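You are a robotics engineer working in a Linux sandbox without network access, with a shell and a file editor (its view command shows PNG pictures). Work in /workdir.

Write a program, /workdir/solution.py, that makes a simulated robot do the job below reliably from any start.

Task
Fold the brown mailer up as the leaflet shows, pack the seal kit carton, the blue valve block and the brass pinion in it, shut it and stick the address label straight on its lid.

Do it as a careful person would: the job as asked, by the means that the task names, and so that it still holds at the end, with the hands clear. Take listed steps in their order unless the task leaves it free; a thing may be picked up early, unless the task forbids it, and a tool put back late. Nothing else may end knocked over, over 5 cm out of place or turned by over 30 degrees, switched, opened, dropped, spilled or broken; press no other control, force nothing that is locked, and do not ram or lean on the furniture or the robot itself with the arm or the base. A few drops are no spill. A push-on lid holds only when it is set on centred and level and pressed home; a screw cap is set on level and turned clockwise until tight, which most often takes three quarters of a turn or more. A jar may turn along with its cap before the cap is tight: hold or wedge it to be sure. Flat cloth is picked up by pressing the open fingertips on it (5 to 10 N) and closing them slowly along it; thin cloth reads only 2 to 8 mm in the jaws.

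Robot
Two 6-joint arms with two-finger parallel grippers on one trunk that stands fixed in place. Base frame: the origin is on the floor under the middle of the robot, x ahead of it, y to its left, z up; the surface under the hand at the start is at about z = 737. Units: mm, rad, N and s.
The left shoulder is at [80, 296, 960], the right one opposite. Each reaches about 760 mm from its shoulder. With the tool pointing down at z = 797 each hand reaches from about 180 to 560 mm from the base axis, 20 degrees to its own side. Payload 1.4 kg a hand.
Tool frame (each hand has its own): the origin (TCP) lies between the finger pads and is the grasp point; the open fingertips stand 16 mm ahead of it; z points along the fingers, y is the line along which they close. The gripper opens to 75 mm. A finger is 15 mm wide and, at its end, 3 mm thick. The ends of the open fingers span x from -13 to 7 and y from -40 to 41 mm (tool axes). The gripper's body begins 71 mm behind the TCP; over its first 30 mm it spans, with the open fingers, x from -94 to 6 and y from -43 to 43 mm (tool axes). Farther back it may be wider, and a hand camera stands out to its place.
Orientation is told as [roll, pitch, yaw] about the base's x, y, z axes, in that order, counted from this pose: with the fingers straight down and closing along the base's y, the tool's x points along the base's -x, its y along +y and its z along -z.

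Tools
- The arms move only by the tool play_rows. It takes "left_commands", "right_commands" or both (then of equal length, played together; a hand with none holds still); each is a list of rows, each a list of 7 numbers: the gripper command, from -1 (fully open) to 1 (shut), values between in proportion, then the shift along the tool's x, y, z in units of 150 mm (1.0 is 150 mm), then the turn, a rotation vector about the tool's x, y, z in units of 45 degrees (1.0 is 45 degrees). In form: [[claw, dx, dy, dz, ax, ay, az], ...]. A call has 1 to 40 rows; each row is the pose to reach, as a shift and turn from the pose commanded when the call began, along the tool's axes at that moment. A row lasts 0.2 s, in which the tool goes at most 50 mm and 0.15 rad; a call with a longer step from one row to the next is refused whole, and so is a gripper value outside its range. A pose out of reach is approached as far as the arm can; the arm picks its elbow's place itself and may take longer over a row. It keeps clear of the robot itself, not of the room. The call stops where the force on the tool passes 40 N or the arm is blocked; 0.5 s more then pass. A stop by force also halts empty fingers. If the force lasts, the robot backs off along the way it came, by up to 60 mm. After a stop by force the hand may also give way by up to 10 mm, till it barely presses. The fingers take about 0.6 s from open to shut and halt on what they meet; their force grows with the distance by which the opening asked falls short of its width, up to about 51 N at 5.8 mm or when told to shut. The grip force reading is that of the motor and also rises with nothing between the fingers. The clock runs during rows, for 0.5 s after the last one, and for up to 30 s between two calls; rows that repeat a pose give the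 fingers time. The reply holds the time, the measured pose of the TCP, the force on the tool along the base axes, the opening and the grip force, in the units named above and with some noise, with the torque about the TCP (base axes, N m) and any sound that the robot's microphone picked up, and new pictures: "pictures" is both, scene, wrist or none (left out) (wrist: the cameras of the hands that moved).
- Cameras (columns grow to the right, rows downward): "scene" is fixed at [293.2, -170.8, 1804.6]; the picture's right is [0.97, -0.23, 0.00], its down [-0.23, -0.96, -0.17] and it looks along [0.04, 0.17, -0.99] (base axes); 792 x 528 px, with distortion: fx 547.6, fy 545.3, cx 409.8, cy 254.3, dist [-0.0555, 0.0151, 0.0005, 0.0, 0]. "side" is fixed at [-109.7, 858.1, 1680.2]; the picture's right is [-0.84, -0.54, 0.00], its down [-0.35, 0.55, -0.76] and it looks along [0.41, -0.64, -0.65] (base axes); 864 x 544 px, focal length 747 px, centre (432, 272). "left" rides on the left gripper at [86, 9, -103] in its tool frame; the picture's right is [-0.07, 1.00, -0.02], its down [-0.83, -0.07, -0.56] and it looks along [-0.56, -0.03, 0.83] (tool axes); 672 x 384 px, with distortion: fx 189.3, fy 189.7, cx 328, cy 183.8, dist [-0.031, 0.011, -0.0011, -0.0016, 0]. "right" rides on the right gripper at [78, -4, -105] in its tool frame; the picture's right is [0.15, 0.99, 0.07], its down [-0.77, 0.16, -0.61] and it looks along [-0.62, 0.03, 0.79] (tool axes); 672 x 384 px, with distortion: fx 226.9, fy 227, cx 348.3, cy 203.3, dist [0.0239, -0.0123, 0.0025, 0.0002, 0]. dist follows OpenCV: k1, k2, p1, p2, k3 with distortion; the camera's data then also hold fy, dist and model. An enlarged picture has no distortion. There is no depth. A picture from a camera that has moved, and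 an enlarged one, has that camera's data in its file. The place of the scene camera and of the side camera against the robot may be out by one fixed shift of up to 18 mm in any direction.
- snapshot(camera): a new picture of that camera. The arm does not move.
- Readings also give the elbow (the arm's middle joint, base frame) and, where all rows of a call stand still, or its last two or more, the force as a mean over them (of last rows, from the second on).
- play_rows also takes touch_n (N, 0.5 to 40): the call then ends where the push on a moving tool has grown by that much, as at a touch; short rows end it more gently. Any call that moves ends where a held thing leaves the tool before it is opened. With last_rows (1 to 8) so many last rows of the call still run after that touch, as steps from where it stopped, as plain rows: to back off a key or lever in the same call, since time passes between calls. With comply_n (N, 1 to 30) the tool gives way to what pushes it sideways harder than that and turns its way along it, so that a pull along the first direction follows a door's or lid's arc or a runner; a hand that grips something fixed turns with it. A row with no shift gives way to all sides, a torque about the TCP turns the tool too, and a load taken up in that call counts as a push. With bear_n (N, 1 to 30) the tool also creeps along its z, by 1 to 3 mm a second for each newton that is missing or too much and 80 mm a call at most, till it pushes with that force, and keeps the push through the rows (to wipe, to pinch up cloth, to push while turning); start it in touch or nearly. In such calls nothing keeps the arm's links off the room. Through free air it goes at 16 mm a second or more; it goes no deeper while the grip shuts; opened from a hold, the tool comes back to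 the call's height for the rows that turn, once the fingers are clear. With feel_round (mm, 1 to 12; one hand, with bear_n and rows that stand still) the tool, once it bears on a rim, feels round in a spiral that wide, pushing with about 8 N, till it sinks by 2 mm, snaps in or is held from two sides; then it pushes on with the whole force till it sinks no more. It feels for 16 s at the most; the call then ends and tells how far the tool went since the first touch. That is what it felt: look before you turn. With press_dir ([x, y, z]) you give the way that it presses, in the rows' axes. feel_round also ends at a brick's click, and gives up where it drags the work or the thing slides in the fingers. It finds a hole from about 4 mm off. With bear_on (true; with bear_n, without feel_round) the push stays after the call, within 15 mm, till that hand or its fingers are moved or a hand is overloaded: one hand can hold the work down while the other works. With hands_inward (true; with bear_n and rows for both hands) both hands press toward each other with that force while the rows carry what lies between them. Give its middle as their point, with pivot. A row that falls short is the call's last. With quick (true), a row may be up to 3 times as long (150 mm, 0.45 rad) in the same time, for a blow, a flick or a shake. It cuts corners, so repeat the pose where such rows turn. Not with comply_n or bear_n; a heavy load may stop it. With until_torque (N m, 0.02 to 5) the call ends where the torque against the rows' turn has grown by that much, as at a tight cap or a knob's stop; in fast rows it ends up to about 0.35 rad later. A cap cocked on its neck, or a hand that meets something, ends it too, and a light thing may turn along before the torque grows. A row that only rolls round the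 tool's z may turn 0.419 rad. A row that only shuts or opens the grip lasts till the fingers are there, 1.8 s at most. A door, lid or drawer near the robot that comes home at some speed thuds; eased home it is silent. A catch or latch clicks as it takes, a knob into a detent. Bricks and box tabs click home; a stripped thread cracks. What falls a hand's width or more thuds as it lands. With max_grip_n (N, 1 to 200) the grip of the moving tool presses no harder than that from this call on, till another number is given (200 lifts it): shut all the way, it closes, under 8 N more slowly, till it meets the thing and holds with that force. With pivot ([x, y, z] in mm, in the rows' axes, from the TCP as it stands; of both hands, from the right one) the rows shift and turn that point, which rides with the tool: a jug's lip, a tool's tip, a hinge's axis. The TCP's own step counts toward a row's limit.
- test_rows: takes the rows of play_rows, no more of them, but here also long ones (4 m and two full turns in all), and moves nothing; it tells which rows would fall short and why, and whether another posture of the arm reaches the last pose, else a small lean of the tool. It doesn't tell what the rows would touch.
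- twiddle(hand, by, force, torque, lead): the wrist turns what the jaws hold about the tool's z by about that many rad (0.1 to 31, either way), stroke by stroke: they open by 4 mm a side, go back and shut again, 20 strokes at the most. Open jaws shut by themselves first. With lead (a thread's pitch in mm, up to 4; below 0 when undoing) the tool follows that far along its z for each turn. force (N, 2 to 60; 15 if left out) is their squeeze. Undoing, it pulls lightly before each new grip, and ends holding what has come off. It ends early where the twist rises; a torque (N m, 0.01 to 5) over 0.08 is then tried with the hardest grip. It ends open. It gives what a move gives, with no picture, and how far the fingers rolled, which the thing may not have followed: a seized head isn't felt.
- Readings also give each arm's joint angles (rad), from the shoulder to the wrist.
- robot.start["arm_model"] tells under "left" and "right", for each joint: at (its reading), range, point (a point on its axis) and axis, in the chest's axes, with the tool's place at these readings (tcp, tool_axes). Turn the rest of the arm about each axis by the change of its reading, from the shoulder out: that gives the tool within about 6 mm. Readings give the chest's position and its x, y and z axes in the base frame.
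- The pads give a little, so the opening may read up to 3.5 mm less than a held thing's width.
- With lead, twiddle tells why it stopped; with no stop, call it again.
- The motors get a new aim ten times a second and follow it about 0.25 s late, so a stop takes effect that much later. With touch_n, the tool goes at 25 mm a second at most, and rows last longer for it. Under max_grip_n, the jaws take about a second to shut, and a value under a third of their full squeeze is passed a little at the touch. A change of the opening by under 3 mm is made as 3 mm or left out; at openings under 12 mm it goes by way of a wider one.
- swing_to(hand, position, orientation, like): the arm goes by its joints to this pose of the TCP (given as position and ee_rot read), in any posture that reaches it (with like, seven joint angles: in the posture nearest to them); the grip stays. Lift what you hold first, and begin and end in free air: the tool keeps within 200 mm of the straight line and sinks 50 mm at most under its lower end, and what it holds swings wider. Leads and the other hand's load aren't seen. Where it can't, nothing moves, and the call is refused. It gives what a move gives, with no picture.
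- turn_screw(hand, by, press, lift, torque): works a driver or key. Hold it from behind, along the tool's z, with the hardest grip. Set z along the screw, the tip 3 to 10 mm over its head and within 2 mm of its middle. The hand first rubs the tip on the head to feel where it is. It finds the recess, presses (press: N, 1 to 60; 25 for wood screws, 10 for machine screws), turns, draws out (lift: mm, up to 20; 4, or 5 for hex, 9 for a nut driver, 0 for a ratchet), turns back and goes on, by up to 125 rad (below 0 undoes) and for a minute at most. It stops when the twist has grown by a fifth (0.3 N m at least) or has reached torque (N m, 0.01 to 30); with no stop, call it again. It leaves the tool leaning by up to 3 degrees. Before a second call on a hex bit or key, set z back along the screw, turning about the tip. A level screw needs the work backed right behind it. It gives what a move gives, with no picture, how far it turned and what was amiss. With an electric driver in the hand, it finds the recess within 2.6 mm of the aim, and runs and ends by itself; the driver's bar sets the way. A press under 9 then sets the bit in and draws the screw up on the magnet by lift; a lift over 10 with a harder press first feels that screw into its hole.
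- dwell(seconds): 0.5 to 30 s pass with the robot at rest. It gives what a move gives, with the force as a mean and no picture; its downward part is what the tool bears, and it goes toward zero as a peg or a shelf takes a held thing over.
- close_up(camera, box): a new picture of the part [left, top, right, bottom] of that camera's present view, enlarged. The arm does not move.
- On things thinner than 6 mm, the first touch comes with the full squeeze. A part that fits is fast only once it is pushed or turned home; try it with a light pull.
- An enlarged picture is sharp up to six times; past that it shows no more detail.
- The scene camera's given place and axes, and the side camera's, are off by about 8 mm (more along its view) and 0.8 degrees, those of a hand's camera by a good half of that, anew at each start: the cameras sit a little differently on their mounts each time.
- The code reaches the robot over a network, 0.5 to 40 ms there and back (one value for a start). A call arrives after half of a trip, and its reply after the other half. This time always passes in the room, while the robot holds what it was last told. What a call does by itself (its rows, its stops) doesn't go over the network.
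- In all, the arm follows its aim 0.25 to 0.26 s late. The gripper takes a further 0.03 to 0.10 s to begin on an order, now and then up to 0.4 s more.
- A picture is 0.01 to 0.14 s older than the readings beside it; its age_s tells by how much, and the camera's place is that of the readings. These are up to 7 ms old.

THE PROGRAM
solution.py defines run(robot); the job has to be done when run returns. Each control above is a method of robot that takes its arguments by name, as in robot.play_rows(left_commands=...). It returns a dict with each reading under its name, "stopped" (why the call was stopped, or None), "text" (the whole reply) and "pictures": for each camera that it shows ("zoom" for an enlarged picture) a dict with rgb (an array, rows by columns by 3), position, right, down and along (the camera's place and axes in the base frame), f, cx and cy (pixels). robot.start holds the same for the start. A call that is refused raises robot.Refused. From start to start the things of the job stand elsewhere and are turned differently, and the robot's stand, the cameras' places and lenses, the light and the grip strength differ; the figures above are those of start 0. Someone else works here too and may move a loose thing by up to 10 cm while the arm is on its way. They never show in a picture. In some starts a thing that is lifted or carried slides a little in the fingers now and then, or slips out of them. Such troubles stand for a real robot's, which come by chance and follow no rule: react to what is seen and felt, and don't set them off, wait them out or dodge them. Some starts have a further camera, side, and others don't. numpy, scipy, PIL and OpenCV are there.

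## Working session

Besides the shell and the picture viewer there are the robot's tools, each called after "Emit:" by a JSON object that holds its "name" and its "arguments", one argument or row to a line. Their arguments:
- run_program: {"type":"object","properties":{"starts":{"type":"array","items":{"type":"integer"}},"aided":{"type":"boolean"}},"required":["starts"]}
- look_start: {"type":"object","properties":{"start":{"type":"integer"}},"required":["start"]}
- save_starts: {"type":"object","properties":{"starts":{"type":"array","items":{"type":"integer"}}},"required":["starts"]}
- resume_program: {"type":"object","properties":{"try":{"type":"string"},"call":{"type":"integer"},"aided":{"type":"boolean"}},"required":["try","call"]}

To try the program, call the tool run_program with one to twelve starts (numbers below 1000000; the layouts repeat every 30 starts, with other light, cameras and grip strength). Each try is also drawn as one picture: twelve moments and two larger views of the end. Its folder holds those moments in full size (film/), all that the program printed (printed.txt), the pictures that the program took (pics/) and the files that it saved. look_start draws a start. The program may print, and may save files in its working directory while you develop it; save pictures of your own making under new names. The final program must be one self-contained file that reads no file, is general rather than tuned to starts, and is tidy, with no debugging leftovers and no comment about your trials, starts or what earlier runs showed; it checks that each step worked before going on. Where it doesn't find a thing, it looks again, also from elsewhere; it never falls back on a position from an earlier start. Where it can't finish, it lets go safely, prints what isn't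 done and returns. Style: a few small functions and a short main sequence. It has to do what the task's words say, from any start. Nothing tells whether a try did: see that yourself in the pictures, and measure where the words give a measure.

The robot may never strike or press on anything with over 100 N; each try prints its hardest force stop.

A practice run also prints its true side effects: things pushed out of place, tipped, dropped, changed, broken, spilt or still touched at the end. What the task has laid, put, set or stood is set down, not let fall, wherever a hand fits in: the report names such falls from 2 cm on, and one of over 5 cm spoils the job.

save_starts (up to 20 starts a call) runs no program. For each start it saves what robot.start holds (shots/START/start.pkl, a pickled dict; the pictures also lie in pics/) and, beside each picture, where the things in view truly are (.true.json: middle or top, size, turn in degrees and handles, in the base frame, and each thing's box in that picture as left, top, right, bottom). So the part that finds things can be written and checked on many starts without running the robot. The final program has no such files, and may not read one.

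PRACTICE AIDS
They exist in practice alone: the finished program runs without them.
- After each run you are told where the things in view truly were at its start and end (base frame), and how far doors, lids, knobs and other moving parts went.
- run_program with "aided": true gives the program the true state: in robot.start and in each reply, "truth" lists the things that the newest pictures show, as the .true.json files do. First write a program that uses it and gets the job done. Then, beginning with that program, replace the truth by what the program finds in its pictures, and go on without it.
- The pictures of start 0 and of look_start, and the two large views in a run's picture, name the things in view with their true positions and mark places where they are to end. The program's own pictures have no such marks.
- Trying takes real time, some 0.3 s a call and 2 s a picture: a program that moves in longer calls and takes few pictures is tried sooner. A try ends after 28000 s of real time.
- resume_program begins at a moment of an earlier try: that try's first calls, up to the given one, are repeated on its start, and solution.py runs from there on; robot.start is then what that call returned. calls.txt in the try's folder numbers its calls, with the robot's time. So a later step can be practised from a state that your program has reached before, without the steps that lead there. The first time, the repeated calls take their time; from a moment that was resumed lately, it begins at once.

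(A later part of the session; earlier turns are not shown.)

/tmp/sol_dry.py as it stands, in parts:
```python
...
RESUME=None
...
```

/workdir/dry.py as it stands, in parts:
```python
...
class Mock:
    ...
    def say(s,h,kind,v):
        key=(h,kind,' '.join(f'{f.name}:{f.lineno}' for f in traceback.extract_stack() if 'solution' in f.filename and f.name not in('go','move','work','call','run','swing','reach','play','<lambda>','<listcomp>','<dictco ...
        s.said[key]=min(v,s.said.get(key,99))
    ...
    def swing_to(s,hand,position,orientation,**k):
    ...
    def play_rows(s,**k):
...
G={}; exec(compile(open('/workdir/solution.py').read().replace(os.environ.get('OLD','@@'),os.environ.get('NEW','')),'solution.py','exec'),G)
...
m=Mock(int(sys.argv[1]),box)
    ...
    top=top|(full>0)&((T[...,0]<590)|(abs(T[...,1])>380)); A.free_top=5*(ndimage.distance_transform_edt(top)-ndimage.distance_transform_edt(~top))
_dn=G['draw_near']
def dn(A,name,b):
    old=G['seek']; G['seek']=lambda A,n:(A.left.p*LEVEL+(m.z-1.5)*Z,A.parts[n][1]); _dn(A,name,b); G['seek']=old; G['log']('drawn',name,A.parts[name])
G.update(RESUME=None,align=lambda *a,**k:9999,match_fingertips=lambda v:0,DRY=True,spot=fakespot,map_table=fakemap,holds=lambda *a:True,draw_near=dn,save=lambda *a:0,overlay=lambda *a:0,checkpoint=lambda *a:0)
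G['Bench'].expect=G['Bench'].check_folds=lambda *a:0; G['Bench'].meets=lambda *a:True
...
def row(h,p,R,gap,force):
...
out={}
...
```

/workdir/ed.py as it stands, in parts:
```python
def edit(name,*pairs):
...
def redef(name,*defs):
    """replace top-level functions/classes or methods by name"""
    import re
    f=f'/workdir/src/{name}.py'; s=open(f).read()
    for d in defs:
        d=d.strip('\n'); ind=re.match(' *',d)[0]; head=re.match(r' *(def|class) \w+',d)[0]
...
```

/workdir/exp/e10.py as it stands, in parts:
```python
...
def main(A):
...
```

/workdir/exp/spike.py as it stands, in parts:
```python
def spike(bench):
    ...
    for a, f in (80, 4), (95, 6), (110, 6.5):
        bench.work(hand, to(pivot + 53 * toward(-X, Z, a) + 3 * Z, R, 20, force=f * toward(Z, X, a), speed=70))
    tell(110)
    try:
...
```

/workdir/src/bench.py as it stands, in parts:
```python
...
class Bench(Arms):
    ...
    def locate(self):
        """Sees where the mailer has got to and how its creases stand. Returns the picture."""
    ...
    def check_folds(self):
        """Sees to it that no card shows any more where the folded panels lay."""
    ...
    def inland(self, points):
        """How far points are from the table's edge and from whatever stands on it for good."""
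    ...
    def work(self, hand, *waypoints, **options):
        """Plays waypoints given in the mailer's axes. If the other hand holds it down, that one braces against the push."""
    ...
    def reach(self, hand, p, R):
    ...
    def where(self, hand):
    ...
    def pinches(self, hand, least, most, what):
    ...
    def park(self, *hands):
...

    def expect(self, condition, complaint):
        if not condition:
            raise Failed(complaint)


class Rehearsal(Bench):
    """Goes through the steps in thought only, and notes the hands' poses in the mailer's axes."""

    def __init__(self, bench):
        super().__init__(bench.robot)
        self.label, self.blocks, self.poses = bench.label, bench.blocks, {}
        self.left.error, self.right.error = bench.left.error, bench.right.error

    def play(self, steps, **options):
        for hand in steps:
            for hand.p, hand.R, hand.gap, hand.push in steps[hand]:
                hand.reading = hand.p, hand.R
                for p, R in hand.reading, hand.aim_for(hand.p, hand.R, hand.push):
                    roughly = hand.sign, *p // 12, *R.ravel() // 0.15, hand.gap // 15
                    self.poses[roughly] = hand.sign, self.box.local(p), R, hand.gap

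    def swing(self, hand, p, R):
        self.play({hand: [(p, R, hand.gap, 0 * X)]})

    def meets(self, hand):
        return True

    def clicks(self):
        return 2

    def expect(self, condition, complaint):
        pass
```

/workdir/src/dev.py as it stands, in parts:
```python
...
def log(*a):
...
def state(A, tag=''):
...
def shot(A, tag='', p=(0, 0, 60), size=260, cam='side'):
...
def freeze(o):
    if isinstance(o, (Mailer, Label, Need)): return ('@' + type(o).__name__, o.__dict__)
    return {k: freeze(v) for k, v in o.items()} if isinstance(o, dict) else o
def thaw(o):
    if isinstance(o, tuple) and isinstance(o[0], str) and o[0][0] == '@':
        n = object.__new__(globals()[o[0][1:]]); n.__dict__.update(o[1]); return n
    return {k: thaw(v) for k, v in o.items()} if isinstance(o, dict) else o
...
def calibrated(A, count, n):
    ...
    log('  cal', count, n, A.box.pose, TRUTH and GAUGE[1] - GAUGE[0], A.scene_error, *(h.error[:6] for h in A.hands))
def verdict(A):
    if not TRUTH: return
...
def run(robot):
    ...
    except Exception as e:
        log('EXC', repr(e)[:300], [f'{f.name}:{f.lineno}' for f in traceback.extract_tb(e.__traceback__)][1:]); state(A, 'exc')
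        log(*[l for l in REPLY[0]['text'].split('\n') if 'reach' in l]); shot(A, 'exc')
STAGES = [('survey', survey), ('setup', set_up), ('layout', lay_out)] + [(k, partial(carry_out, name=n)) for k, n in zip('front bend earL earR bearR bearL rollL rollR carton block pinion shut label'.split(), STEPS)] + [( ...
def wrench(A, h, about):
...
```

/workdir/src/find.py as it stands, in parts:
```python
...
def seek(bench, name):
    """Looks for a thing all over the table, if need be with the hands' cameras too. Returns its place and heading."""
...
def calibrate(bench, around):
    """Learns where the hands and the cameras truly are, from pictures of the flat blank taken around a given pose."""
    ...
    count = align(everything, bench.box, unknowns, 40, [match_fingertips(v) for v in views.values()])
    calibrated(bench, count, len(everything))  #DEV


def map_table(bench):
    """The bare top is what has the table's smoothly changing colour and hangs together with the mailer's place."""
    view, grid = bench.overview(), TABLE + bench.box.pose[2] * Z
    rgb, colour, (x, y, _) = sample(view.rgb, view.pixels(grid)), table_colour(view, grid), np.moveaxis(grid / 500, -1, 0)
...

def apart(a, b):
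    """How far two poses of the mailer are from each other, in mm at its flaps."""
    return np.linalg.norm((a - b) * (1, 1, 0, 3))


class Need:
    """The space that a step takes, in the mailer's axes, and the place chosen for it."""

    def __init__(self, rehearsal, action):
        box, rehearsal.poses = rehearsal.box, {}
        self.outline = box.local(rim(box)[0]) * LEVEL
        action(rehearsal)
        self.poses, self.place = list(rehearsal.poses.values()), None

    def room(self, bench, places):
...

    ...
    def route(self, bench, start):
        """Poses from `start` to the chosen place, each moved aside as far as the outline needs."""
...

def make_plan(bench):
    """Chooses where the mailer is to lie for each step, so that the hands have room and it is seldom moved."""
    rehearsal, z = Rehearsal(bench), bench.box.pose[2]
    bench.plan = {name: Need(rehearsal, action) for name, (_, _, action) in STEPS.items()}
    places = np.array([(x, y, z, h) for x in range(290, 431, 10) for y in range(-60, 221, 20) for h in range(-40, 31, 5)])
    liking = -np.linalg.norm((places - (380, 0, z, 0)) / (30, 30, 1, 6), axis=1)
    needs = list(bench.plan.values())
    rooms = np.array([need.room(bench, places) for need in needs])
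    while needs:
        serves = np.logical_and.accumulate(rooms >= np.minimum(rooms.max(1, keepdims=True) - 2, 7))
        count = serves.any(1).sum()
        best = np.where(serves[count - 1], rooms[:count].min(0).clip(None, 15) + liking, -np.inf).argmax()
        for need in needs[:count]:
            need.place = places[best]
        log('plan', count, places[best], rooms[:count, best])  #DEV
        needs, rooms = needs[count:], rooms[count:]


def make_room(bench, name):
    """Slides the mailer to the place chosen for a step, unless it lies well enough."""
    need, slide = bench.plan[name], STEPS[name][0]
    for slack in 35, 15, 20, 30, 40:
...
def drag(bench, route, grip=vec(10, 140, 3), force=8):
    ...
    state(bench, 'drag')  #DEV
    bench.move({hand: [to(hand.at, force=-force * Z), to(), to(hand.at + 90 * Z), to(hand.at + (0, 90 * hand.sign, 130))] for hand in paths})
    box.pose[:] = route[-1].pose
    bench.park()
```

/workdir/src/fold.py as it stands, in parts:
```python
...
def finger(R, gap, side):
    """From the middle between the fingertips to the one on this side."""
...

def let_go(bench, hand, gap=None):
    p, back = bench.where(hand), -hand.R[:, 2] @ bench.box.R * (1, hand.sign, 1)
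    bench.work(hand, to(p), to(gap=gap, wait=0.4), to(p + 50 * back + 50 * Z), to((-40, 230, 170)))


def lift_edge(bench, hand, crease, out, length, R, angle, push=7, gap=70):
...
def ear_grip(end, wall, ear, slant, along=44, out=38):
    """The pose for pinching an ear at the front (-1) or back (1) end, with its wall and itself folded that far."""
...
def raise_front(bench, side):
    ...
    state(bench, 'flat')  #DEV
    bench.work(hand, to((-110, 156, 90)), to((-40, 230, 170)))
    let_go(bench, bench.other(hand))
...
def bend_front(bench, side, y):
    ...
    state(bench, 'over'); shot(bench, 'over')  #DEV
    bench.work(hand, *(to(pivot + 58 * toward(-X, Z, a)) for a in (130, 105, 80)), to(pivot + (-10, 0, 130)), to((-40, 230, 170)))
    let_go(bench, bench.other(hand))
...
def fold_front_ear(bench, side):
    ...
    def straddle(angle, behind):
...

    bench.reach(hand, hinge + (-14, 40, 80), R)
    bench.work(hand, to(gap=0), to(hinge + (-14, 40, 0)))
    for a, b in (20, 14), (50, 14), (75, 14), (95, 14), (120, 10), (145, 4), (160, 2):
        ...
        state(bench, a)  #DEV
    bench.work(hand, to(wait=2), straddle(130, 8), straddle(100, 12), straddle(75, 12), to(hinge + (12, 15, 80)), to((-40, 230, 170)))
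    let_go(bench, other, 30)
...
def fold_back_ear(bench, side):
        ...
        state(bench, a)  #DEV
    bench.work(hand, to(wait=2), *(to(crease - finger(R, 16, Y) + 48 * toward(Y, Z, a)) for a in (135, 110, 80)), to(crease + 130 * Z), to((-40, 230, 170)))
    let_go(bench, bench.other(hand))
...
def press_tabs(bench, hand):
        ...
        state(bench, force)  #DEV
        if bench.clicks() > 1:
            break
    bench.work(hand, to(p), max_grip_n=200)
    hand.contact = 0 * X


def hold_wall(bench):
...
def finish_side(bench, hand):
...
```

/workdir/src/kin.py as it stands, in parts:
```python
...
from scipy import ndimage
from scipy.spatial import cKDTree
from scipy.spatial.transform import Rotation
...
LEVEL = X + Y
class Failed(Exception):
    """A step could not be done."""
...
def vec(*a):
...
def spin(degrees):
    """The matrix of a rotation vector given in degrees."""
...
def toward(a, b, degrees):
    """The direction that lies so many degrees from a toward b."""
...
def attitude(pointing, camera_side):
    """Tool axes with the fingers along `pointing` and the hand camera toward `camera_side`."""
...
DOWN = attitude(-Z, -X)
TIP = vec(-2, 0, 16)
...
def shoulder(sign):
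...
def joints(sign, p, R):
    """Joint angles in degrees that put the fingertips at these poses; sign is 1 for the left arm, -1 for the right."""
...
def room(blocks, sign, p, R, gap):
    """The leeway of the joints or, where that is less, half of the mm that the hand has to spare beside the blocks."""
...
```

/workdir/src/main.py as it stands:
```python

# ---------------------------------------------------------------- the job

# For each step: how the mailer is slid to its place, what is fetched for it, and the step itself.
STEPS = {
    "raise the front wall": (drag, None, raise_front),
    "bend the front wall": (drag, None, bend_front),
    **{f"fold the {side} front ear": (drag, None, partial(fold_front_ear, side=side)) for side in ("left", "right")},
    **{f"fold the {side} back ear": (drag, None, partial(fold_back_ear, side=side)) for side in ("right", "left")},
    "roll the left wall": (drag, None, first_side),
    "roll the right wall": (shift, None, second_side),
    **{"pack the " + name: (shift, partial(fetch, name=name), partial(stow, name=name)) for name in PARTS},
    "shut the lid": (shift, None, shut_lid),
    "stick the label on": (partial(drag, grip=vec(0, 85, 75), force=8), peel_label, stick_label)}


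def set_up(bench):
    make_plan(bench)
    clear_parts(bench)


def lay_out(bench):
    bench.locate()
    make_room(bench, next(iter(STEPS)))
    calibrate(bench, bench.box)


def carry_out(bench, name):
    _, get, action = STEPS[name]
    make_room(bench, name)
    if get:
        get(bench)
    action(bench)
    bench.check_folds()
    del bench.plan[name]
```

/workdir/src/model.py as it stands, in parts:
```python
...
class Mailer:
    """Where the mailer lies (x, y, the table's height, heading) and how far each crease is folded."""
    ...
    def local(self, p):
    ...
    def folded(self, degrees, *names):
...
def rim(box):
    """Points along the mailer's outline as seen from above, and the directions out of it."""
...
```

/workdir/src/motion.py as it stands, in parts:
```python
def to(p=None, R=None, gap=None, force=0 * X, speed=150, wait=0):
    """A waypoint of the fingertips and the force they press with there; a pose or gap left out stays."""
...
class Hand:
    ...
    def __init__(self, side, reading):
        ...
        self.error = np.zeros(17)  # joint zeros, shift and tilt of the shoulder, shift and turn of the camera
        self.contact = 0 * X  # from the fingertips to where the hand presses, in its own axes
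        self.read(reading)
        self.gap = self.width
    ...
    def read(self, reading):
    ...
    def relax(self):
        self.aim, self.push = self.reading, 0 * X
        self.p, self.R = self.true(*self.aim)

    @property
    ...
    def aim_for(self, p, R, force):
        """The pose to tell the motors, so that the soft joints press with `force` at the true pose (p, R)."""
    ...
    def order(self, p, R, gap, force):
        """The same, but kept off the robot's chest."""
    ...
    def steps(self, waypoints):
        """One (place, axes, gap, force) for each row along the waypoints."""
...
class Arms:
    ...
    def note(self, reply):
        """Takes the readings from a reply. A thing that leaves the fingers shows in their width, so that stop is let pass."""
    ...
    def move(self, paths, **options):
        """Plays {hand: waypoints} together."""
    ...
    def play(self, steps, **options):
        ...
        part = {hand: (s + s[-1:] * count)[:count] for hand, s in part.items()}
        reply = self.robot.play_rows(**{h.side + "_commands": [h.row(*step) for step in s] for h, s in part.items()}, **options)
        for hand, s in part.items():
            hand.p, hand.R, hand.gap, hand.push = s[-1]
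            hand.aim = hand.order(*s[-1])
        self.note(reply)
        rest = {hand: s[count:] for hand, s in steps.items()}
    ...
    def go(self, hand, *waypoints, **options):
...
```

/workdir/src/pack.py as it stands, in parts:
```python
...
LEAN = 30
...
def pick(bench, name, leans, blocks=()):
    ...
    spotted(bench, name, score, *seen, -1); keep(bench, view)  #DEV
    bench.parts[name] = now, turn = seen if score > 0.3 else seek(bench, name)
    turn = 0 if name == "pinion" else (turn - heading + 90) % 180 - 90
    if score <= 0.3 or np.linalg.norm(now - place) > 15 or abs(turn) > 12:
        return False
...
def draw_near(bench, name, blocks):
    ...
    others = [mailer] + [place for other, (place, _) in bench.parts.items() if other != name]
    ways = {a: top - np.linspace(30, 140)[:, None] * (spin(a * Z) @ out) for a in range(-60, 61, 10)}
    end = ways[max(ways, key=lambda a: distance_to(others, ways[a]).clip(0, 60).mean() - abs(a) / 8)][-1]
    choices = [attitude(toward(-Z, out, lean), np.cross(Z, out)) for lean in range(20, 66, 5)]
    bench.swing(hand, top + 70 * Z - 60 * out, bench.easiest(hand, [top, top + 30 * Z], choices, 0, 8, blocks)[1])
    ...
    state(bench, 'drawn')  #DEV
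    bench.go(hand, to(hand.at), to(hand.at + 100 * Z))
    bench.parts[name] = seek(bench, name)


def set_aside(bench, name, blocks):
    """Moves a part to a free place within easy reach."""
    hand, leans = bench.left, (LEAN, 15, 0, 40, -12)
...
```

```bash
cd /workdir && python3 - <<'E'
from ed import *
edit('kin','import re\n','import re\nfrom contextlib import suppress\n')
redef('motion','''
    def swing(self, hand, p, R, detour=True):
        """Goes through free air by the joints."""
        place, axes = aim = hand.order(p, R, hand.gap, 0 * X)
        angles = Rotation.from_matrix(axes @ DOWN).as_euler("xyz")
        try:
            self.note(self.robot.swing_to(hand=hand.side, position=(place - axes @ TIP).tolist(), orientation=angles.tolist()))
        except self.robot.Refused as refusal:
            if not detour:
                raise Failed(refusal) from None
            for pose in (vec(300, 380 * hand.sign, 940), DOWN), (p, R):
                self.swing(hand, *pose, detour=False)
        hand.p, hand.R, hand.push, hand.aim = p, R, 0 * X, aim
''')
edit('motion','''        reply = self.robot.play_rows(**{h.side + "_commands": [h.row(*step) for step in s] for h, s in part.items()}, **options)
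''','''        try:
            reply = self.robot.play_rows(**{h.side + "_commands": [h.row(*step) for step in s] for h, s in part.items()}, **options)
        except self.robot.Refused as refusal:
            raise Failed(refusal) from None
''')
edit('bench','< 1800','< 1000','''    def expect(self, condition, complaint):
        if not''','''    def withdraw(self, hand):
        """Lets go of whatever the hand has, and backs out."""
        back = hand.at - 45 * hand.axes[:, 2]
        with suppress(Failed):
            self.go(hand, to(hand.at, hand.axes), to(gap=min(hand.width + 14, 75), wait=0.6), to(back, speed=60))
        with suppress(Failed):
            self.go(hand, to(back * LEVEL + 20 * hand.sign * Y + max(back[2], self.box.pose[2] + 140) * Z), max_grip_n=200)

    def retreat(self):
        """Takes both hands away, the one that holds the work down last."""
        for hand in sorted(self.hands, key=lambda hand: -hand.push[2]):
            self.withdraw(hand)
        self.park()

    def expect(self, condition, complaint):
        if not''')
redef('bench','''
class Rehearsal(Bench):
    """Goes through a step in thought only, and notes the hands' poses from where the mailer lies at first."""

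    def __init__(self, bench, box):
        super().__init__(bench.robot)
        self.box, self.origin, self.label, self.blocks, self.poses = deepcopy(box), box(0, 0, 0), bench.label, bench.blocks, {}
        self.left.error, self.right.error = bench.left.error, bench.right.error

    def play(self, steps, **options):
        for hand in steps:
            for hand.p, hand.R, hand.gap, hand.push in steps[hand]:
                hand.reading = hand.aim_for(hand.p, hand.R, 0 * X)
                for p, R in (hand.p, hand.R), hand.aim_for(hand.p, hand.R, hand.push):
                    roughly = hand.sign, *p // 12, *R.ravel() // 0.15, hand.gap // 15
                    self.poses[roughly] = hand.sign, p - self.origin, R, hand.gap

    def swing(self, hand, p, R):
        self.play({hand: [(p, R, hand.gap, 0 * X)]})

    def meets(self, hand):
        return True

    def clicks(self):
        return 2

    def expect(self, condition, complaint):
        pass
''')
edit('find','''    """The space that a step takes, in the mailer's axes, and the place chosen for it."""

    def __init__(self, rehearsal, action):
        box, rehearsal.poses = rehearsal.box, {}
        self.outline = box.local(rim(box)[0]) * LEVEL
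        action(rehearsal)
        self.poses, self.place = list(rehearsal.poses.values()), None
''','''    """The space that one way of doing a step takes around the mailer, and the place chosen for it."""

    def __init__(self, bench, box, action):
        rehearsal = Rehearsal(bench, box)
        action(rehearsal)
        self.action, self.fold, self.poses = action, rehearsal.box.fold, list(rehearsal.poses.values())
        self.outline, self.place = box.local(rim(box)[0]) * LEVEL, None
''','''    calibrated(bench, count, len(everything))  #DEV
''','''    calibrated(bench, count, len(everything))  #DEV
    if count < 200 * len(everything):
        for error, _ in unknowns[1:]:
            error[:] = 0
        raise Failed("the cameras do not agree on where the mailer lies")
''')
redef('find','''
def make_plan(bench):
    """Chooses how each step is done and where the mailer lies for it, so that the hands have room and it is seldom moved."""
    z, options = bench.box.pose[2], []
    places = np.array([(x, y, z, h) for x in range(290, 451, 10) for y in range(-100, 221, 20) for h in range(-40, 36, 5)])
    box, liking = Mailer(390, 0, z, 0), -np.linalg.norm((places - (390, 0, z, 0)) / (30, 30, 1, 6), axis=1)
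    for name, (_, _, ways) in STEPS.items():
        needs = [Need(bench, box, way) for way in ways]
        options.append((name, needs, np.array([need.room(bench, places) for need in needs])))
        box.fold = needs[0].fold
    while options:
        rooms = np.array([each.max(0) for *_, each in options])
        serves = np.logical_and.accumulate(rooms >= np.minimum(rooms.max(1, keepdims=True) - 2, 7))
        count = serves.any(1).sum()
        best = np.where(serves[count - 1], rooms[:count].min(0).clip(None, 15) + liking, -np.inf).argmax()
        for name, needs, each in options[:count]:
            bench.plan[name] = needs[each[:, best].clip(None, 10).argmax()]
            bench.plan[name].place = places[best]
        log('plan', places[best, [0, 1, 3]], *(f'{e[:, best].max():.0f}' + 'abcd'[e[:, best].clip(None, 10).argmax()] * (len(e) > 1) for *_, e in options[:count]))  #DEV
        del options[:count]
''')
redef('fold','''
def let_go(bench, hand, gap=None):
    p, back = bench.where(hand), -hand.R[:, 2] @ bench.box.R * (1, hand.sign, 1)
    leave(bench, hand, to(p), to(gap=gap, wait=0.4), to(p + 50 * back + 50 * Z))
''','''
def raise_back(bench, ahead):
    """The hands swing the back wall up by its ears, one after the other; the right one keeps hold.
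    While both have hold and the lid is off the table, they slide the mailer ahead by so many mm."""
    for hand, first, last, slant in (bench.left, 0, 46, -5), (bench.right, 46, 91, 45):
        p, R = ear_grip(1, first, 88, slant, 38, 38)
        bench.reach(hand, p + 80 * Z, attitude((0.2, 0, -1), -X))
        bench.work(hand, to(p + 45 * Z, R, 36), to(p, speed=80), to(gap=0, wait=0.6), to(force=-6 * Z))
        state(bench, 'pinch')  #DEV
        bench.pinches(hand, 0.8, 5, "the back ear")
        if first:
            bench.box.pose[:3] = bench.box(ahead * X)
            bench.move({each: [to(), to(each.p + ahead * bench.box.R[:, 0], speed=60), to(force=-6 * Z)] for each in bench.hands})
            state(bench, 'ahead')  #DEV
            let_go(bench, bench.left, 30)
        bench.work(hand, *(to(*ear_grip(1, wall, 88, slant, 38, 38), force=-6 * Z) for wall in np.linspace(first, last, 5)))
        state(bench, last)  #DEV
    bench.box.folded(88, "back")
''','''
def first_side(bench, ahead):
    raise_back(bench, ahead)
    finish_side(bench, bench.left)
''')
edit('fold','def let_go(','''def leave(bench, hand, *waypoints):
    """Takes a hand out of the scene camera's way along these waypoints, or else as best it can."""
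    try:
        bench.work(hand, *waypoints, to((-40, 230, 170)))
    except Failed as e:  #DEV
        log('NOTE leave', e); bench.withdraw(hand); bench.park(hand)  #DEV
    except Failed:
        bench.withdraw(hand)
        bench.park(hand)


def let_go(''',
'bench.work(hand, to((-110, 156, 90)), to((-40, 230, 170)))','leave(bench, hand, to((-110, 156, 90)))',
'force=f * toward(Z, X, a), speed=70))','force=f * toward(Z, X, a), speed=20))',
'bench.work(hand, *(to(pivot + 58 * toward(-X, Z, a)) for a in (130, 105, 80)), to(pivot + (-10, 0, 130)), to((-40, 230, 170)))','leave(bench, hand, *(to(pivot + 58 * toward(-X, Z, a)) for a in (130, 105, 80)), to(pivot + (-10, 0, 130)))',
'hinge + (-14, 40, 80), R)','hinge + (-26, 40, 80), R)','to(hinge + (-14, 40, 0)))','to(hinge + (-26, 40, 0), speed=70))',
'bench.work(hand, to(wait=2), straddle(130, 8), straddle(100, 12), straddle(75, 12), to(hinge + (12, 15, 80)), to((-40, 230, 170)))','leave(bench, hand, to(wait=2), straddle(130, 8), straddle(100, 12), straddle(75, 12), to(hinge + (12, 15, 80)))',
'bench.work(hand, to(wait=2), *(to(crease - finger(R, 16, Y) + 48 * toward(Y, Z, a)) for a in (135, 110, 80)), to(crease + 130 * Z), to((-40, 230, 170)))','leave(bench, hand, to(wait=2), *(to(crease - finger(R, 16, Y) + 48 * toward(Y, Z, a)) for a in (135, 110, 80)), to(crease + 130 * Z))',
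'''        if bench.clicks() > 1:
            break
    bench.work(hand, to(p), max_grip_n=200)
    hand.contact = 0 * X
''','''        if bench.clicks() > 1:
            break
    bench.work(hand, to(p), max_grip_n=200)
    hand.contact = 0 * X
    bench.expect(bench.clicks(), "the tabs have not clicked home")
''')
edit('motion','''        self.aim, self.push = self.reading, 0 * X
''','''        self.aim, self.push = self.reading, 0 * X
        self.contact = 0 * X  # from the fingertips to where the hand presses, in its own axes
''','''        self.contact = 0 * X  # from the fingertips to where the hand presses, in its own axes
        self.read(reading)''','        self.read(reading)')
edit('pack','''seen if score > 0.3 else''','seen if score > 0.17 else','score <= 0.3 or','score <= 0.17 or',
'''    end = ways[max(ways, key=lambda a: distance_to(others, ways[a]).clip(0, 60).mean() - abs(a) / 8)][-1]
''','''    end = max(ways, key=lambda way: distance_to(others, way[0]).clip(0, 75) @ (1, 1, 1, 3) / 6 - way[1])[0][-1]
''','''    ways = {a: top - np.linspace(30, 140)[:, None] * (spin(a * Z) @ out) for a in range(-60, 61, 10)}
''','''    ways = [(top - np.linspace(40, far, 4)[:, None] * (spin(a * Z) @ out), abs(a) / 8 - far / 10)
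            for a in range(-70, 71, 10) for far in (80, 110, 140)]
''')
open('src/main.py','w').write('''

# ---------------------------------------------------------------- the job

SIDES = "right", "left"

# For each step: how the mailer is slid to its place, what is fetched for it, and the ways of doing it.
STEPS = {
    "raise the front wall": (drag, None, [partial(raise_front, side=side) for side in SIDES]),
    "bend the front wall": (drag, None, [partial(bend_front, side=side, y=y) for y in (42, 80) for side in SIDES]),
    **{f"fold the {side} front ear": (drag, None, [partial(fold_front_ear, side=side)]) for side in SIDES[::-1]},
    **{f"fold the {side} back ear": (drag, None, [partial(fold_back_ear, side=side)]) for side in SIDES},
    "roll the left wall": (drag, None, [partial(first_side, ahead=ahead) for ahead in (0, 30, 60)]),
    "roll the right wall": (shift, None, [second_side]),
    **{"pack the " + name: (shift, partial(fetch, name=name), [partial(stow, name=name)]) for name in PARTS},
    "shut the lid": (shift, None, [shut_lid]),
    "stick the label on": (partial(drag, grip=vec(0, 85, 75), force=8), peel_label, [stick_label])}


def lay_out(bench):
    """Brings the flat blank to its first place, and has a closer look at it there."""
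    clear_parts(bench)
    bench.park()
    bench.locate()
    make_room(bench, next(iter(STEPS)))
    calibrate(bench, bench.box)


def carry_out(bench, name):
    get = STEPS[name][1]
    make_room(bench, name)
    if get:
        get(bench)
    bench.plan[name].action(bench)
    bench.check_folds()
    del bench.plan[name]


def persist(bench, step, *details):
    """Does a step. If it fails, the hands back off and it is begun anew from how the mailer lies then."""
    before = deepcopy(bench.box.fold)
    for _ in range(2):
        try:  #DEV
            return step(bench, *details)  #DEV
        except Failed as e:  #DEV
            failure(bench, 'RETRY', e)  #DEV
        #FINAL with suppress(Failed):
        #FINAL     return step(bench, *details)
        bench.retreat()
        bench.box.fold = deepcopy(before)
        bench.locate()
    step(bench, *details)
''')
s=open('src/dev.py').read()
a=s.index("        log('EXC'"); b=s.index('STAGES = [')
s=s[:a]+'''        failure(A, 'EXC', e)
def failure(A, kind, e):
    import traceback
    log(kind, repr(e)[:130], *[f'{f.name}:{f.lineno}' for f in traceback.extract_tb(e.__traceback__) if f.name not in ('run', 'persist', 'work', 'go', 'move', 'play', 'note', 'expect', '<lambda>')]); state(A, 'exc')
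    log(*[l for l in REPLY[0]['text'].split('\\n') if 'reach' in l]); shot(A, kind)
'''+s[b:]
s=s.replace("[('survey', survey), ('setup', set_up), ('layout', lay_out)] + [(k, partial(carry_out, name=n))","[('survey', lambda A: persist(A, survey)), ('setup', make_plan), ('layout', lambda A: persist(A, lay_out))] + [(k, lambda A, n=n: persist(A, carry_out, n))")
s=s.replace("return ('@' + type(o).__name__, o.__dict__)","return ('@' + type(o).__name__, freeze(o.__dict__))\n    if callable(o): return ('#', o.func.__name__, o.keywords) if isinstance(o, partial) else ('#', o.__name__, {})")
s=s.replace("n.__dict__.update(o[1]); return n","n.__dict__.update(thaw(o[1])); return n\n    if isinstance(o, tuple) and isinstance(o[0], str) and o[0] == '#': return partial(globals()[o[1]], **o[2])")
open('src/dev.py','w').write(s)
E
./mk && (time python3 dry.py 2 & python3 dry.py 21; wait) 2>&1 | cut -c1-600
```

```text
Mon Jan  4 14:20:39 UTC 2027
plan [340. 40. -20.] 5b;plan [380. 220. 25.] 8a 3 3;plan [320. -20. -5.] 9 9 9c;plan [430. 0. 0.] 12 12 12 11 10;plan [450. 20. 15.] 8;aside pinion [420. 510. 743.5] 30.256437163529263;aside carton [500. 550. 743.5] 29.60445074600491;aside block [350. 570. 743.5] 42.954591511112774;
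!! left J4 persist:1491>lay_out:1469>clear_parts:1236>set_aside:1224>release:1170=-6
!! left J3 persist:1491>lay_out:1469>clear_parts:1236>set_aside:1222=1
!! left far persist:1491>lay_out:1469>clear_parts:1236>set_aside:1222=-9 persist:1491>lay_out:1469>clear_parts:1236>set_aside:1224>release:1169=-9 persist:1491>lay_out:1469>clear_parts:1236>set_aside:1224>release:1170=-9
!! right J3 persist:1491>drag:878=1
!! right far persist:1491>drag:878=-9
!! right J6 persist:1491>drag:878=-14
dry: t 607 calls 427

real	1m15.971s
user	1m15.229s
sys	0m0.391s
plan [320. 60. -20.] -1b -7d;plan [ 340. -100. -5.] 2 -0;plan [290. 120. 15.] 3;plan [290. 120. -15.] 10;plan [300. 120. -5.] 1c;plan [420. 140. 15.] 9 7 7 6;plan [410. 0. 0.] 4 12;
!! right BODY persist:1491>lay_out:1472>drag:870=4 persist:1491>lay_out:1472>drag:872=4 persist:1491>drag:872=9 persist:1491>drag:876=9
!! left J6 persist:1491>bend_front:973>leave:903=-6 persist:1491>bend_front:974>let_go:913>leave:903=-6
!! right J6 persist:1491>drag:872=-5 persist:1491>drag:876=-5 persist:1491>drag:878=-27
!! left BODY persist:1491>drag:872=0
dry: t 583 calls 410
```

```bash
cd /workdir && python3 - <<'E'
from ed import *
edit('kin','from scipy.spatial import cKDTree','from scipy.spatial import cKDTree, distance')
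redef('find','''
def apart(a, b):
    """How far poses of the mailer are from each other, in mm at its flaps."""
    return distance.cdist(*(np.atleast_2d(poses) * (1, 1, 0, 3) for poses in (a, b))).squeeze()
''','''
def make_plan(bench):
    """Chooses how each step is done and where the mailer lies for it, so that the hands have room and it is seldom moved."""
    z, options = bench.box.pose[2], {}
    places = np.array([(x, y, z, h) for x in range(290, 451, 10) for y in range(-100, 221, 20) for h in range(-40, 36, 5)])
    box, trips = Mailer(390, 0, z, 0), apart(places, places) / 40 + 2 - 2 * np.eye(len(places))
    cost = apart(places, bench.box.pose) / 100
    for name, (_, _, ways) in STEPS.items():
        needs = [Need(bench, box, way) for way in ways]
        rooms = np.array([need.room(bench, places) for need in needs])
        cost = (trips + cost).min(1) + 10 * np.exp(-rooms.max(0) / 3) + (apart(places, box.pose) / 180) ** 2
        options[name], box.fold = (needs, rooms, cost), needs[0].fold
    best = cost.argmin()
    for name, (needs, rooms, cost) in reversed(options.items()):
        best = (trips[best] + cost).argmin()
        bench.plan = {name: needs[rooms[:, best].clip(None, 10).argmax()], **bench.plan}
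        bench.plan[name].place = places[best]
        bench.plan[name].note = f'{rooms[:, best].max():.0f}' + 'abcd'[rooms[:, best].clip(None, 10).argmax()] * (len(rooms) > 1)  #DEV
    planned(bench)  #DEV
''')
edit('find','''    bench.move({hand: [to(hand.at, force=-force * Z), to(), to(hand.at + 90 * Z), to(hand.at + (0, 90 * hand.sign, 130))] for hand in paths})
    box.pose[:] = route[-1].pose
    bench.park()
''','''    bench.move({hand: [to(hand.at, force=-force * Z), to(), to(hand.at + 20 * Z)] for hand in paths})
    box.pose[:] = route[-1].pose
    bench.retreat()
''')
edit('dev','def verdict(A):','''def planned(A):
    out, last = [], None
    for n in A.plan.values():
        at = '(%.0f,%.0f,%.0f)' % tuple(n.place[[0, 1, 3]]); out += [at] * (at != last) + [n.note]; last = at
    log('plan', *out)
def verdict(A):''')
edit('main','''        bench.box.fold = deepcopy(before)
        bench.locate()
''','''        bench.box.fold = deepcopy(before)
''','''    get = STEPS[name][1]
''','''    get = STEPS[name][1]
    bench.locate()
''')
redef('pack','''
def free_place(bench, name, blocks):
    """Where the part in the hand can be put out of the way and within easy reach, and the hand's axes there."""
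    hand, places = bench.left, ground(vec(380, 420, bench.box.pose[2]), 440, 640, 10).reshape(-1, 3)
    others = [place for other, (place, _) in bench.parts.items() if other != name] + [shoulder(1)]
    turns = np.degrees(np.arctan2(*(places - shoulder(1)).T[1::-1]) - np.arctan2(-hand.R[0, 1], hand.R[1, 1]))
    R = np.array([spin(turn * Z) @ hand.R for turn in turns])
    free = np.min([clearance(bench, places), bench.inland(places) + 15, distance_to(others, places) - 5,
                   *(8 * room(bench.blocks + blocks, 1, places + up * Z, R, 75) for up in (0, 110))], axis=0)
    best = (free.clip(None, 85) - np.linalg.norm((places - (420, 400, 0)) * LEVEL, axis=1) / 8).argmax()
    log('aside', name, places[best], free[best].round())  #DEV
    return places[best], R[best]


def set_aside(bench, name, blocks):
    """Moves a part to a free place within easy reach."""
    hand, leans = bench.left, (LEAN, 15, 0, 40, -12)
    if best_grip(bench, name, leans, blocks)[0] < 4:
        draw_near(bench, name, blocks)
    elif pick(bench, name, leans, blocks):
        place, R = free_place(bench, name, blocks)
        bench.go(hand, to(place + 30 * Z), to(R=R), to(place + Z, speed=60))
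        release(bench)
    bench.parts[name] = seek(bench, name)
'''.replace('def free_place','def set_aside',1))
edit('pack','def set_aside(bench, name, blocks):\n    """Where','def free_place(bench, name, blocks):\n    """Where','''    bench.go(hand, to(hand.at), to(hand.at + 100 * Z))
    bench.parts[name] = seek(bench, name)
''','''    bench.withdraw(hand)
''')
s=open('dry.py').read()
a=s.index("_dn=G['draw_near']"); b=s.index('G.update(RESUME')
s=s[:a]+'''_wd=G['Bench'].withdraw; _rel=G['release']; _sa=G['set_aside']; DROP=[]
def wd(A,h): DROP.append((h.p*LEVEL+(m.z-1.5)*Z,None)); _wd(A,h)
def rel(A): h=A.left; DROP.append((h.p*LEVEL+(m.z-1.5)*Z,np.degrees(np.arctan2(-h.R[0,1],h.R[1,1])))); _rel(A)
def sa(A,name,b):
    old=G['seek']; G['seek']=lambda A,n:(DROP[-1][0],DROP[-1][1] or A.parts[n][1]); _sa(A,name,b); G['seek']=old
    if DROP[-1][1] is None: G['log']('drawn',name,A.parts[name][0])
G['Bench'].withdraw=wd; G.update(release=rel,set_aside=sa,rough_shift=lambda *a:0)
'''+s[b:].replace('draw_near=dn,','').replace("'carry_out','make_room'","'carry_out','make_room','persist'")
s=s.replace("'carry_out','make_room')","'carry_out','make_room','persist','lay_out')")
open('dry.py','w').write(s)
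E
./mk && (python3 dry.py 2 & python3 dry.py 0; wait) 2>&1 | cut -c1-600
```

```text
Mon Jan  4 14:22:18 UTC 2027
plan (370,20,-10) 10b 13b 17 12 14 13 14b (450,40,10) 10 11 11 6 5 (450,20,15) 8;aside pinion [410. 400. 737.5] 94.0;aside block [500. 400. 737.5] 85.0;
dry: t 548 calls 404
plan (330,-20,-20) 5b (330,-60,-30) 6d (330,-20,0) 5 (320,-20,-5) 3 9 9 9c (420,0,0) 15 12 12 11 9 (430,0,15) 7;aside pinion [410. 390. 743.5] 89.0;
dry: t 604 calls 451
```

Emit:
{"name": "run_program", "arguments": {
  "starts": [62,63,64,65,66,67,68,69,70,76,81,84],
  "aided": true
}}

```text
start 62: the program did not end by itself; ended at 32 s after 38 calls; force stops 0; side effects: none; picture: runs/073_start62/film.png
truly, at the start (base frame, mm): brown mailer middle [339.0, 9.0, 745.0], turned -102.0 degrees; seal kit carton middle [327.0, 343.0, 751.0], turned 134.0 degrees; brown mailer inside top [343.0, 8.0, 746.0], turned -102.0 degrees; blue valve block middle [507.0, 270.0, 752.0], turned -164.0 degrees; brass pinion middle [207.0, 251.0, 752.0], turned 103.0 degrees; address label middle [368.0, -452.0, 818.0], turned -61.0 degrees; brown mailer right front ear middle [212.0, -103.0, 745.0], turned to -0.0 degrees (shut 90.0, open 0.0); brown mailer right outer wall middle [310.0, -133.0, 745.0], turned to -0.0 degrees (shut 90.0, open 0.0); brown mailer front wall middle [238.0, 30.0, 745.0], turned to 0.0 degrees (shut 90.0, open 0.0); brown mailer right wall top middle [302.0, -172.0, 745.0], turned to 0.0 degrees (shut 90.0, open 0.0); brown mailer right inner wall middle [294.0, -210.0, 745.0], turned to 0.0 degrees (shut 90.0, open 0.0); brown mailer right back ear middle [411.0, -143.0, 745.0], turned to 0.0 degrees (shut 90.0, open 0.0); brown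 mailer back wall middle [440.0, -11.0, 745.0], turned to -0.0 degrees (shut 90.0, open 0.0); brown mailer left front ear middle [266.0, 162.0, 745.0], turned to -0.0 degrees (shut 90.0, open 0.0); brown mailer left outer wall middle [368.0, 151.0, 745.0], turned to 0.0 degrees (shut 90.0, open 0.0); brown mailer right lid wing middle [515.0, -154.0, 745.0], turned to 0.0 degrees (shut 90.0, open 0.0)
truly, at the end (base frame, mm): brown mailer middle [339.0, 9.0, 745.0], turned -102.0 degrees; seal kit carton middle [327.0, 343.0, 751.0], turned 134.0 degrees; brown mailer inside top [343.0, 8.0, 746.0], turned -102.0 degrees; blue valve block middle [507.0, 270.0, 752.0], turned -164.0 degrees; brass pinion middle [207.0, 251.0, 752.0], turned 103.0 degrees; address label middle [368.0, -452.0, 818.0], turned -61.0 degrees
truly, parts that move: brown mailer right front ear turns from 90 (shut) to 0 (open) degrees: -0 at the start, -0 to -0 on the way, -0 at the end; brown mailer right outer wall turns from 90 (shut) to 0 (open) degrees: -0 at the start, -0 to -0 on the way, -0 at the end; brown mailer front wall turns from 90 (shut) to 0 (open) degrees: 0 at the start, 0 to 0 on the way, 0 at the end; brown mailer right wall top turns from 90 (shut) to 0 (open) degrees: 0 at the start, 0 to 0 on the way, 0 at the end; brown mailer right inner wall turns from 90 (shut) to 0 (open) degrees: 0 at the start, 0 to 0 on the way, 0 at the end; brown mailer right back ear turns from 90 (shut) to 0 (open) degrees: 0 at the start, 0 to 0 on the way, 0 at the end; brown mailer back wall turns from 90 (shut) to 0 (open) degrees: -0 at the start, -0 to -0 on the way, -0 at the end; brown mailer left front ear turns from 90 (shut) to 0 (open) degrees: -0 at the start, -0 to -0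 on the way, -0 at the end

start 63: the program ran to its end; ended at 879 s after 586 calls; force stops 0; side effects: none; picture: runs/073_start63/film.png
truly, at the start (base frame, mm): brown mailer middle [394.0, -4.0, 733.0], turned -103.0 degrees; seal kit carton middle [384.0, 300.0, 739.0], turned 130.0 degrees; brown mailer inside top [398.0, -4.0, 734.0], turned -103.0 degrees; blue valve block middle [489.0, 300.0, 739.0], turned -113.0 degrees; brass pinion middle [561.0, 246.0, 740.0], turned -145.0 degrees; address label middle [455.0, -440.0, 806.0], turned -91.0 degrees; brown mailer right front ear middle [265.0, -112.0, 733.0], turned to -0.0 degrees (shut 90.0, open 0.0); brown mailer front wall middle [294.0, 19.0, 733.0], turned to 0.0 degrees (shut 90.0, open 0.0); brown mailer right outer wall middle [362.0, -145.0, 733.0], turned to -0.0 degrees (shut 90.0, open 0.0); brown mailer right wall top middle [353.0, -184.0, 733.0], turned to 0.0 degrees (shut 90.0, open 0.0); brown mailer right inner wall middle [344.0, -222.0, 733.0], turned to 0.0 degrees (shut 90.0, open 0.0); brown mailer right back ear middle [463.0, -158.0, 733.0], turned to 0.0 degrees (shut 90.0, open 0.0); brown mailer back wall middle [495.0, -27.0, 733.0], turned to -0.0 degrees (shut 90.0, open 0.0); brown mailer left front ear middle [325.0, 151.0, 733.0], turned to -0.0 degrees (shut 90.0, open 0.0); brown mailer left outer wall middle [427.0, 138.0, 733.0], turned to 0.0 degrees (shut 90.0, open 0.0); brown mailer left inner wall middle [444.0, 215.0, 733.0], turned to 0.0 degrees (shut 90.0, open 0.0)
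truly, at the end (base frame, mm): brown mailer middle [446.0, -19.0, 733.0], turned -81.0 degrees; seal kit carton middle [453.0, -62.0, 742.0], turned -170.0 degrees; brown mailer inside top [450.0, -19.0, 734.0], turned -81.0 degrees; blue valve block middle [433.0, 30.0, 742.0], turned -171.0 degrees; brass pinion middle [441.0, -13.0, 743.0], turned -134.0 degrees; address label middle [444.0, -26.0, 805.0], turned -81.0 degrees; brown mailer left wall top middle [429.0, 85.0, 806.0], turned to 81.5 degrees (shut 90.0, open 0.0); brown mailer left lid wing middle [432.0, 70.0, 777.0], turned to 103.0 degrees (shut 90.0, open 0.0); brown mailer left inner wall middle [430.0, 81.0, 771.0], turned to 97.9 degrees (shut 90.0, open 0.0); brown mailer left outer wall middle [428.0, 88.0, 769.0], turned to 89.7 degrees (shut 90.0, open 0.0); brown mailer left front ear middle [393.0, 79.0, 768.0], turned to 89.6 degrees (shut 90.0, open 0.0); brown mailer left back ear middle [464.0, 90.0, 767.0], turned to 89.6 degrees (shut 90.0, open 0.0); brown mailer lid middle [446.0, -19.0, 803.0], turned to 91.0 degrees (shut 90.0, open 0.0); brown mailer tuck flap middle [383.0, -30.0, 768.0], turned to 88.7 degrees (shut 90.0, open 0.0); brown mailer front wall middle [380.0, -30.0, 769.0], turned to 89.3 degrees (shut 90.0, open 0.0); brown mailer back wall middle [511.0, -9.0, 769.0], turned to 91.0 degrees (shut 90.0, open 0.0)
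truly, parts that move: brown mailer right front ear turns from 90 (shut) to 0 (open) degrees: -0 at the start, -38.8 to 159.3 on the way, 89.6 at the end; brown mailer front wall turns from 90 (shut) to 0 (open) degrees: 0 at the start, 0 to 149.6 on the way, 89.3 at the end; brown mailer right outer wall turns from 90 (shut) to 0 (open) degrees: -0 at the start, -5.9 to 90 on the way, 89.7 at the end; brown mailer right wall top turns from 90 (shut) to 0 (open) degrees: 0 at the start, -1.3 to 98.2 on the way, 80.2 at the end; brown mailer right inner wall turns from 90 (shut) to 0 (open) degrees: 0 at the start, -0.8 to 106.4 on the way, 99.2 at the end; brown mailer right back ear turns from 90 (shut) to 0 (open) degrees: 0 at the start, 0 to 152.4 on the way, 89.6 at the end; brown mailer back wall turns from 90 (shut) to 0 (open) degrees: -0 at the start, -0 to 91.1 on the way, 91 at the end; brown mailer left front ear turns from 90 (shut) to 0 (open) degrees: -0 at the start, -38.9 to 156.3 on the way, 89.6 at the end

start 64: the program ran to its end; ended at 700 s after 471 calls; force stops 0; side effects: none; picture: runs/073_start64/film.png
truly, at the start (base frame, mm): brown mailer middle [427.0, -113.0, 750.0], turned -112.0 degrees; seal kit carton middle [512.0, 262.0, 757.0], turned 62.0 degrees; brown mailer inside top [430.0, -114.0, 751.0], turned -112.0 degrees; blue valve block middle [604.0, 243.0, 756.0], turned -136.0 degrees; brass pinion middle [399.0, 267.0, 757.0], turned 166.0 degrees; address label middle [542.0, -454.0, 823.0], turned -140.0 degrees; brown mailer front wall middle [332.0, -73.0, 750.0], turned to 0.0 degrees (shut 90.0, open 0.0); brown mailer right front ear middle [281.0, -198.0, 750.0], turned to -0.0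 degrees (shut 90.0, open 0.0); brown mailer right outer wall middle [371.0, -246.0, 750.0], turned to -0.0 degrees (shut 90.0, open 0.0); brown mailer left front ear middle [384.0, 51.0, 750.0], turned to -0.0 degrees (shut 90.0, open 0.0); brown mailer right wall top middle [356.0, -283.0, 750.0], turned to 0.0 degrees (shut 90.0, open 0.0); brown mailer back wall middle [522.0, -152.0, 750.0], turned to -0.0 degrees (shut 90.0, open 0.0); brown mailer left outer wall middle [482.0, 21.0, 750.0], turned to 0.0 degrees (shut 90.0, open 0.0); brown mailer right inner wall middle [341.0, -320.0, 750.0], turned to 0.0 degrees (shut 90.0, open 0.0); brown mailer right back ear middle [469.0, -276.0, 750.0], turned to 0.0 degrees (shut 90.0, open 0.0); brown mailer left wall top middle [497.0, 58.0, 750.0], turned to 0.0 degrees (shut 90.0, open 0.0)
truly, at the end (base frame, mm): brown mailer middle [411.0, 0.0, 750.0], turned -81.0 degrees; seal kit carton middle [420.0, -40.0, 760.0], turned 10.0 degrees; brown mailer inside top [415.0, 1.0, 751.0], turned -81.0 degrees; blue valve block middle [405.0, 54.0, 759.0], turned -171.0 degrees; brass pinion middle [410.0, 9.0, 760.0], turned 18.0 degrees; address label middle [415.0, 0.0, 822.0], turned -80.0 degrees; label feeder middle [565.0, -481.0, 786.0], turned -140.0 degrees; brown mailer right wall top middle [428.0, -104.0, 823.0], turned to 80.9 degrees (shut 90.0, open 0.0); brown mailer right front ear middle [391.0, -110.0, 785.0], turned to 89.6 degrees (shut 90.0, open 0.0); brown mailer right outer wall middle [428.0, -107.0, 787.0], turned to 89.7 degrees (shut 90.0, open 0.0); brown mailer right inner wall middle [427.0, -100.0, 788.0], turned to 98.4 degrees (shut 90.0, open 0.0); brown mailer right lid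 wing middle [426.0, -89.0, 794.0], turned to 103.1 degrees (shut 90.0, open 0.0); brown mailer right back ear middle [463.0, -98.0, 785.0], turned to 89.6 degrees (shut 90.0, open 0.0); brown mailer front wall middle [345.0, -11.0, 786.0], turned to 89.3 degrees (shut 90.0, open 0.0); brown mailer tuck flap middle [348.0, -10.0, 785.0], turned to 88.7 degrees (shut 90.0, open 0.0); brown mailer lid middle [411.0, 0.0, 821.0], turned to 91.0 degrees (shut 90.0, open 0.0)
truly, parts that move: brown mailer front wall turns from 90 (shut) to 0 (open) degrees: 0 at the start, 0 to 148.9 on the way, 89.3 at the end; brown mailer right front ear turns from 90 (shut) to 0 (open) degrees: -0 at the start, -36.3 to 156.7 on the way, 89.6 at the end; brown mailer right outer wall turns from 90 (shut) to 0 (open) degrees: -0 at the start, -5.6 to 90.2 on the way, 89.7 at the end; brown mailer left front ear turns from 90 (shut) to 0 (open) degrees: -0 at the start, -36.4 to 154.4 on the way, 89.6 at the end; brown mailer right wall top turns from 90 (shut) to 0 (open) degrees: 0 at the start, -1.1 to 98.3 on the way, 80.9 at the end; brown mailer back wall turns from 90 (shut) to 0 (open) degrees: -0 at the start, -0 to 91.1 on the way, 91 at the end; brown mailer left outer wall turns from 90 (shut) to 0 (open) degrees: 0 at the start, -5.5 to 90.3 on the way, 89.7 at the end; brown mailer right inner wall turns from 90 (shut) to 0 (open) degrees: 0 at the start, -0.7 to 106.3 on the way, 98.4 at the end

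start 65: the program ran to its end; ended at 849 s after 564 calls; force stops 0; side effects: none; picture: runs/073_start65/film.png
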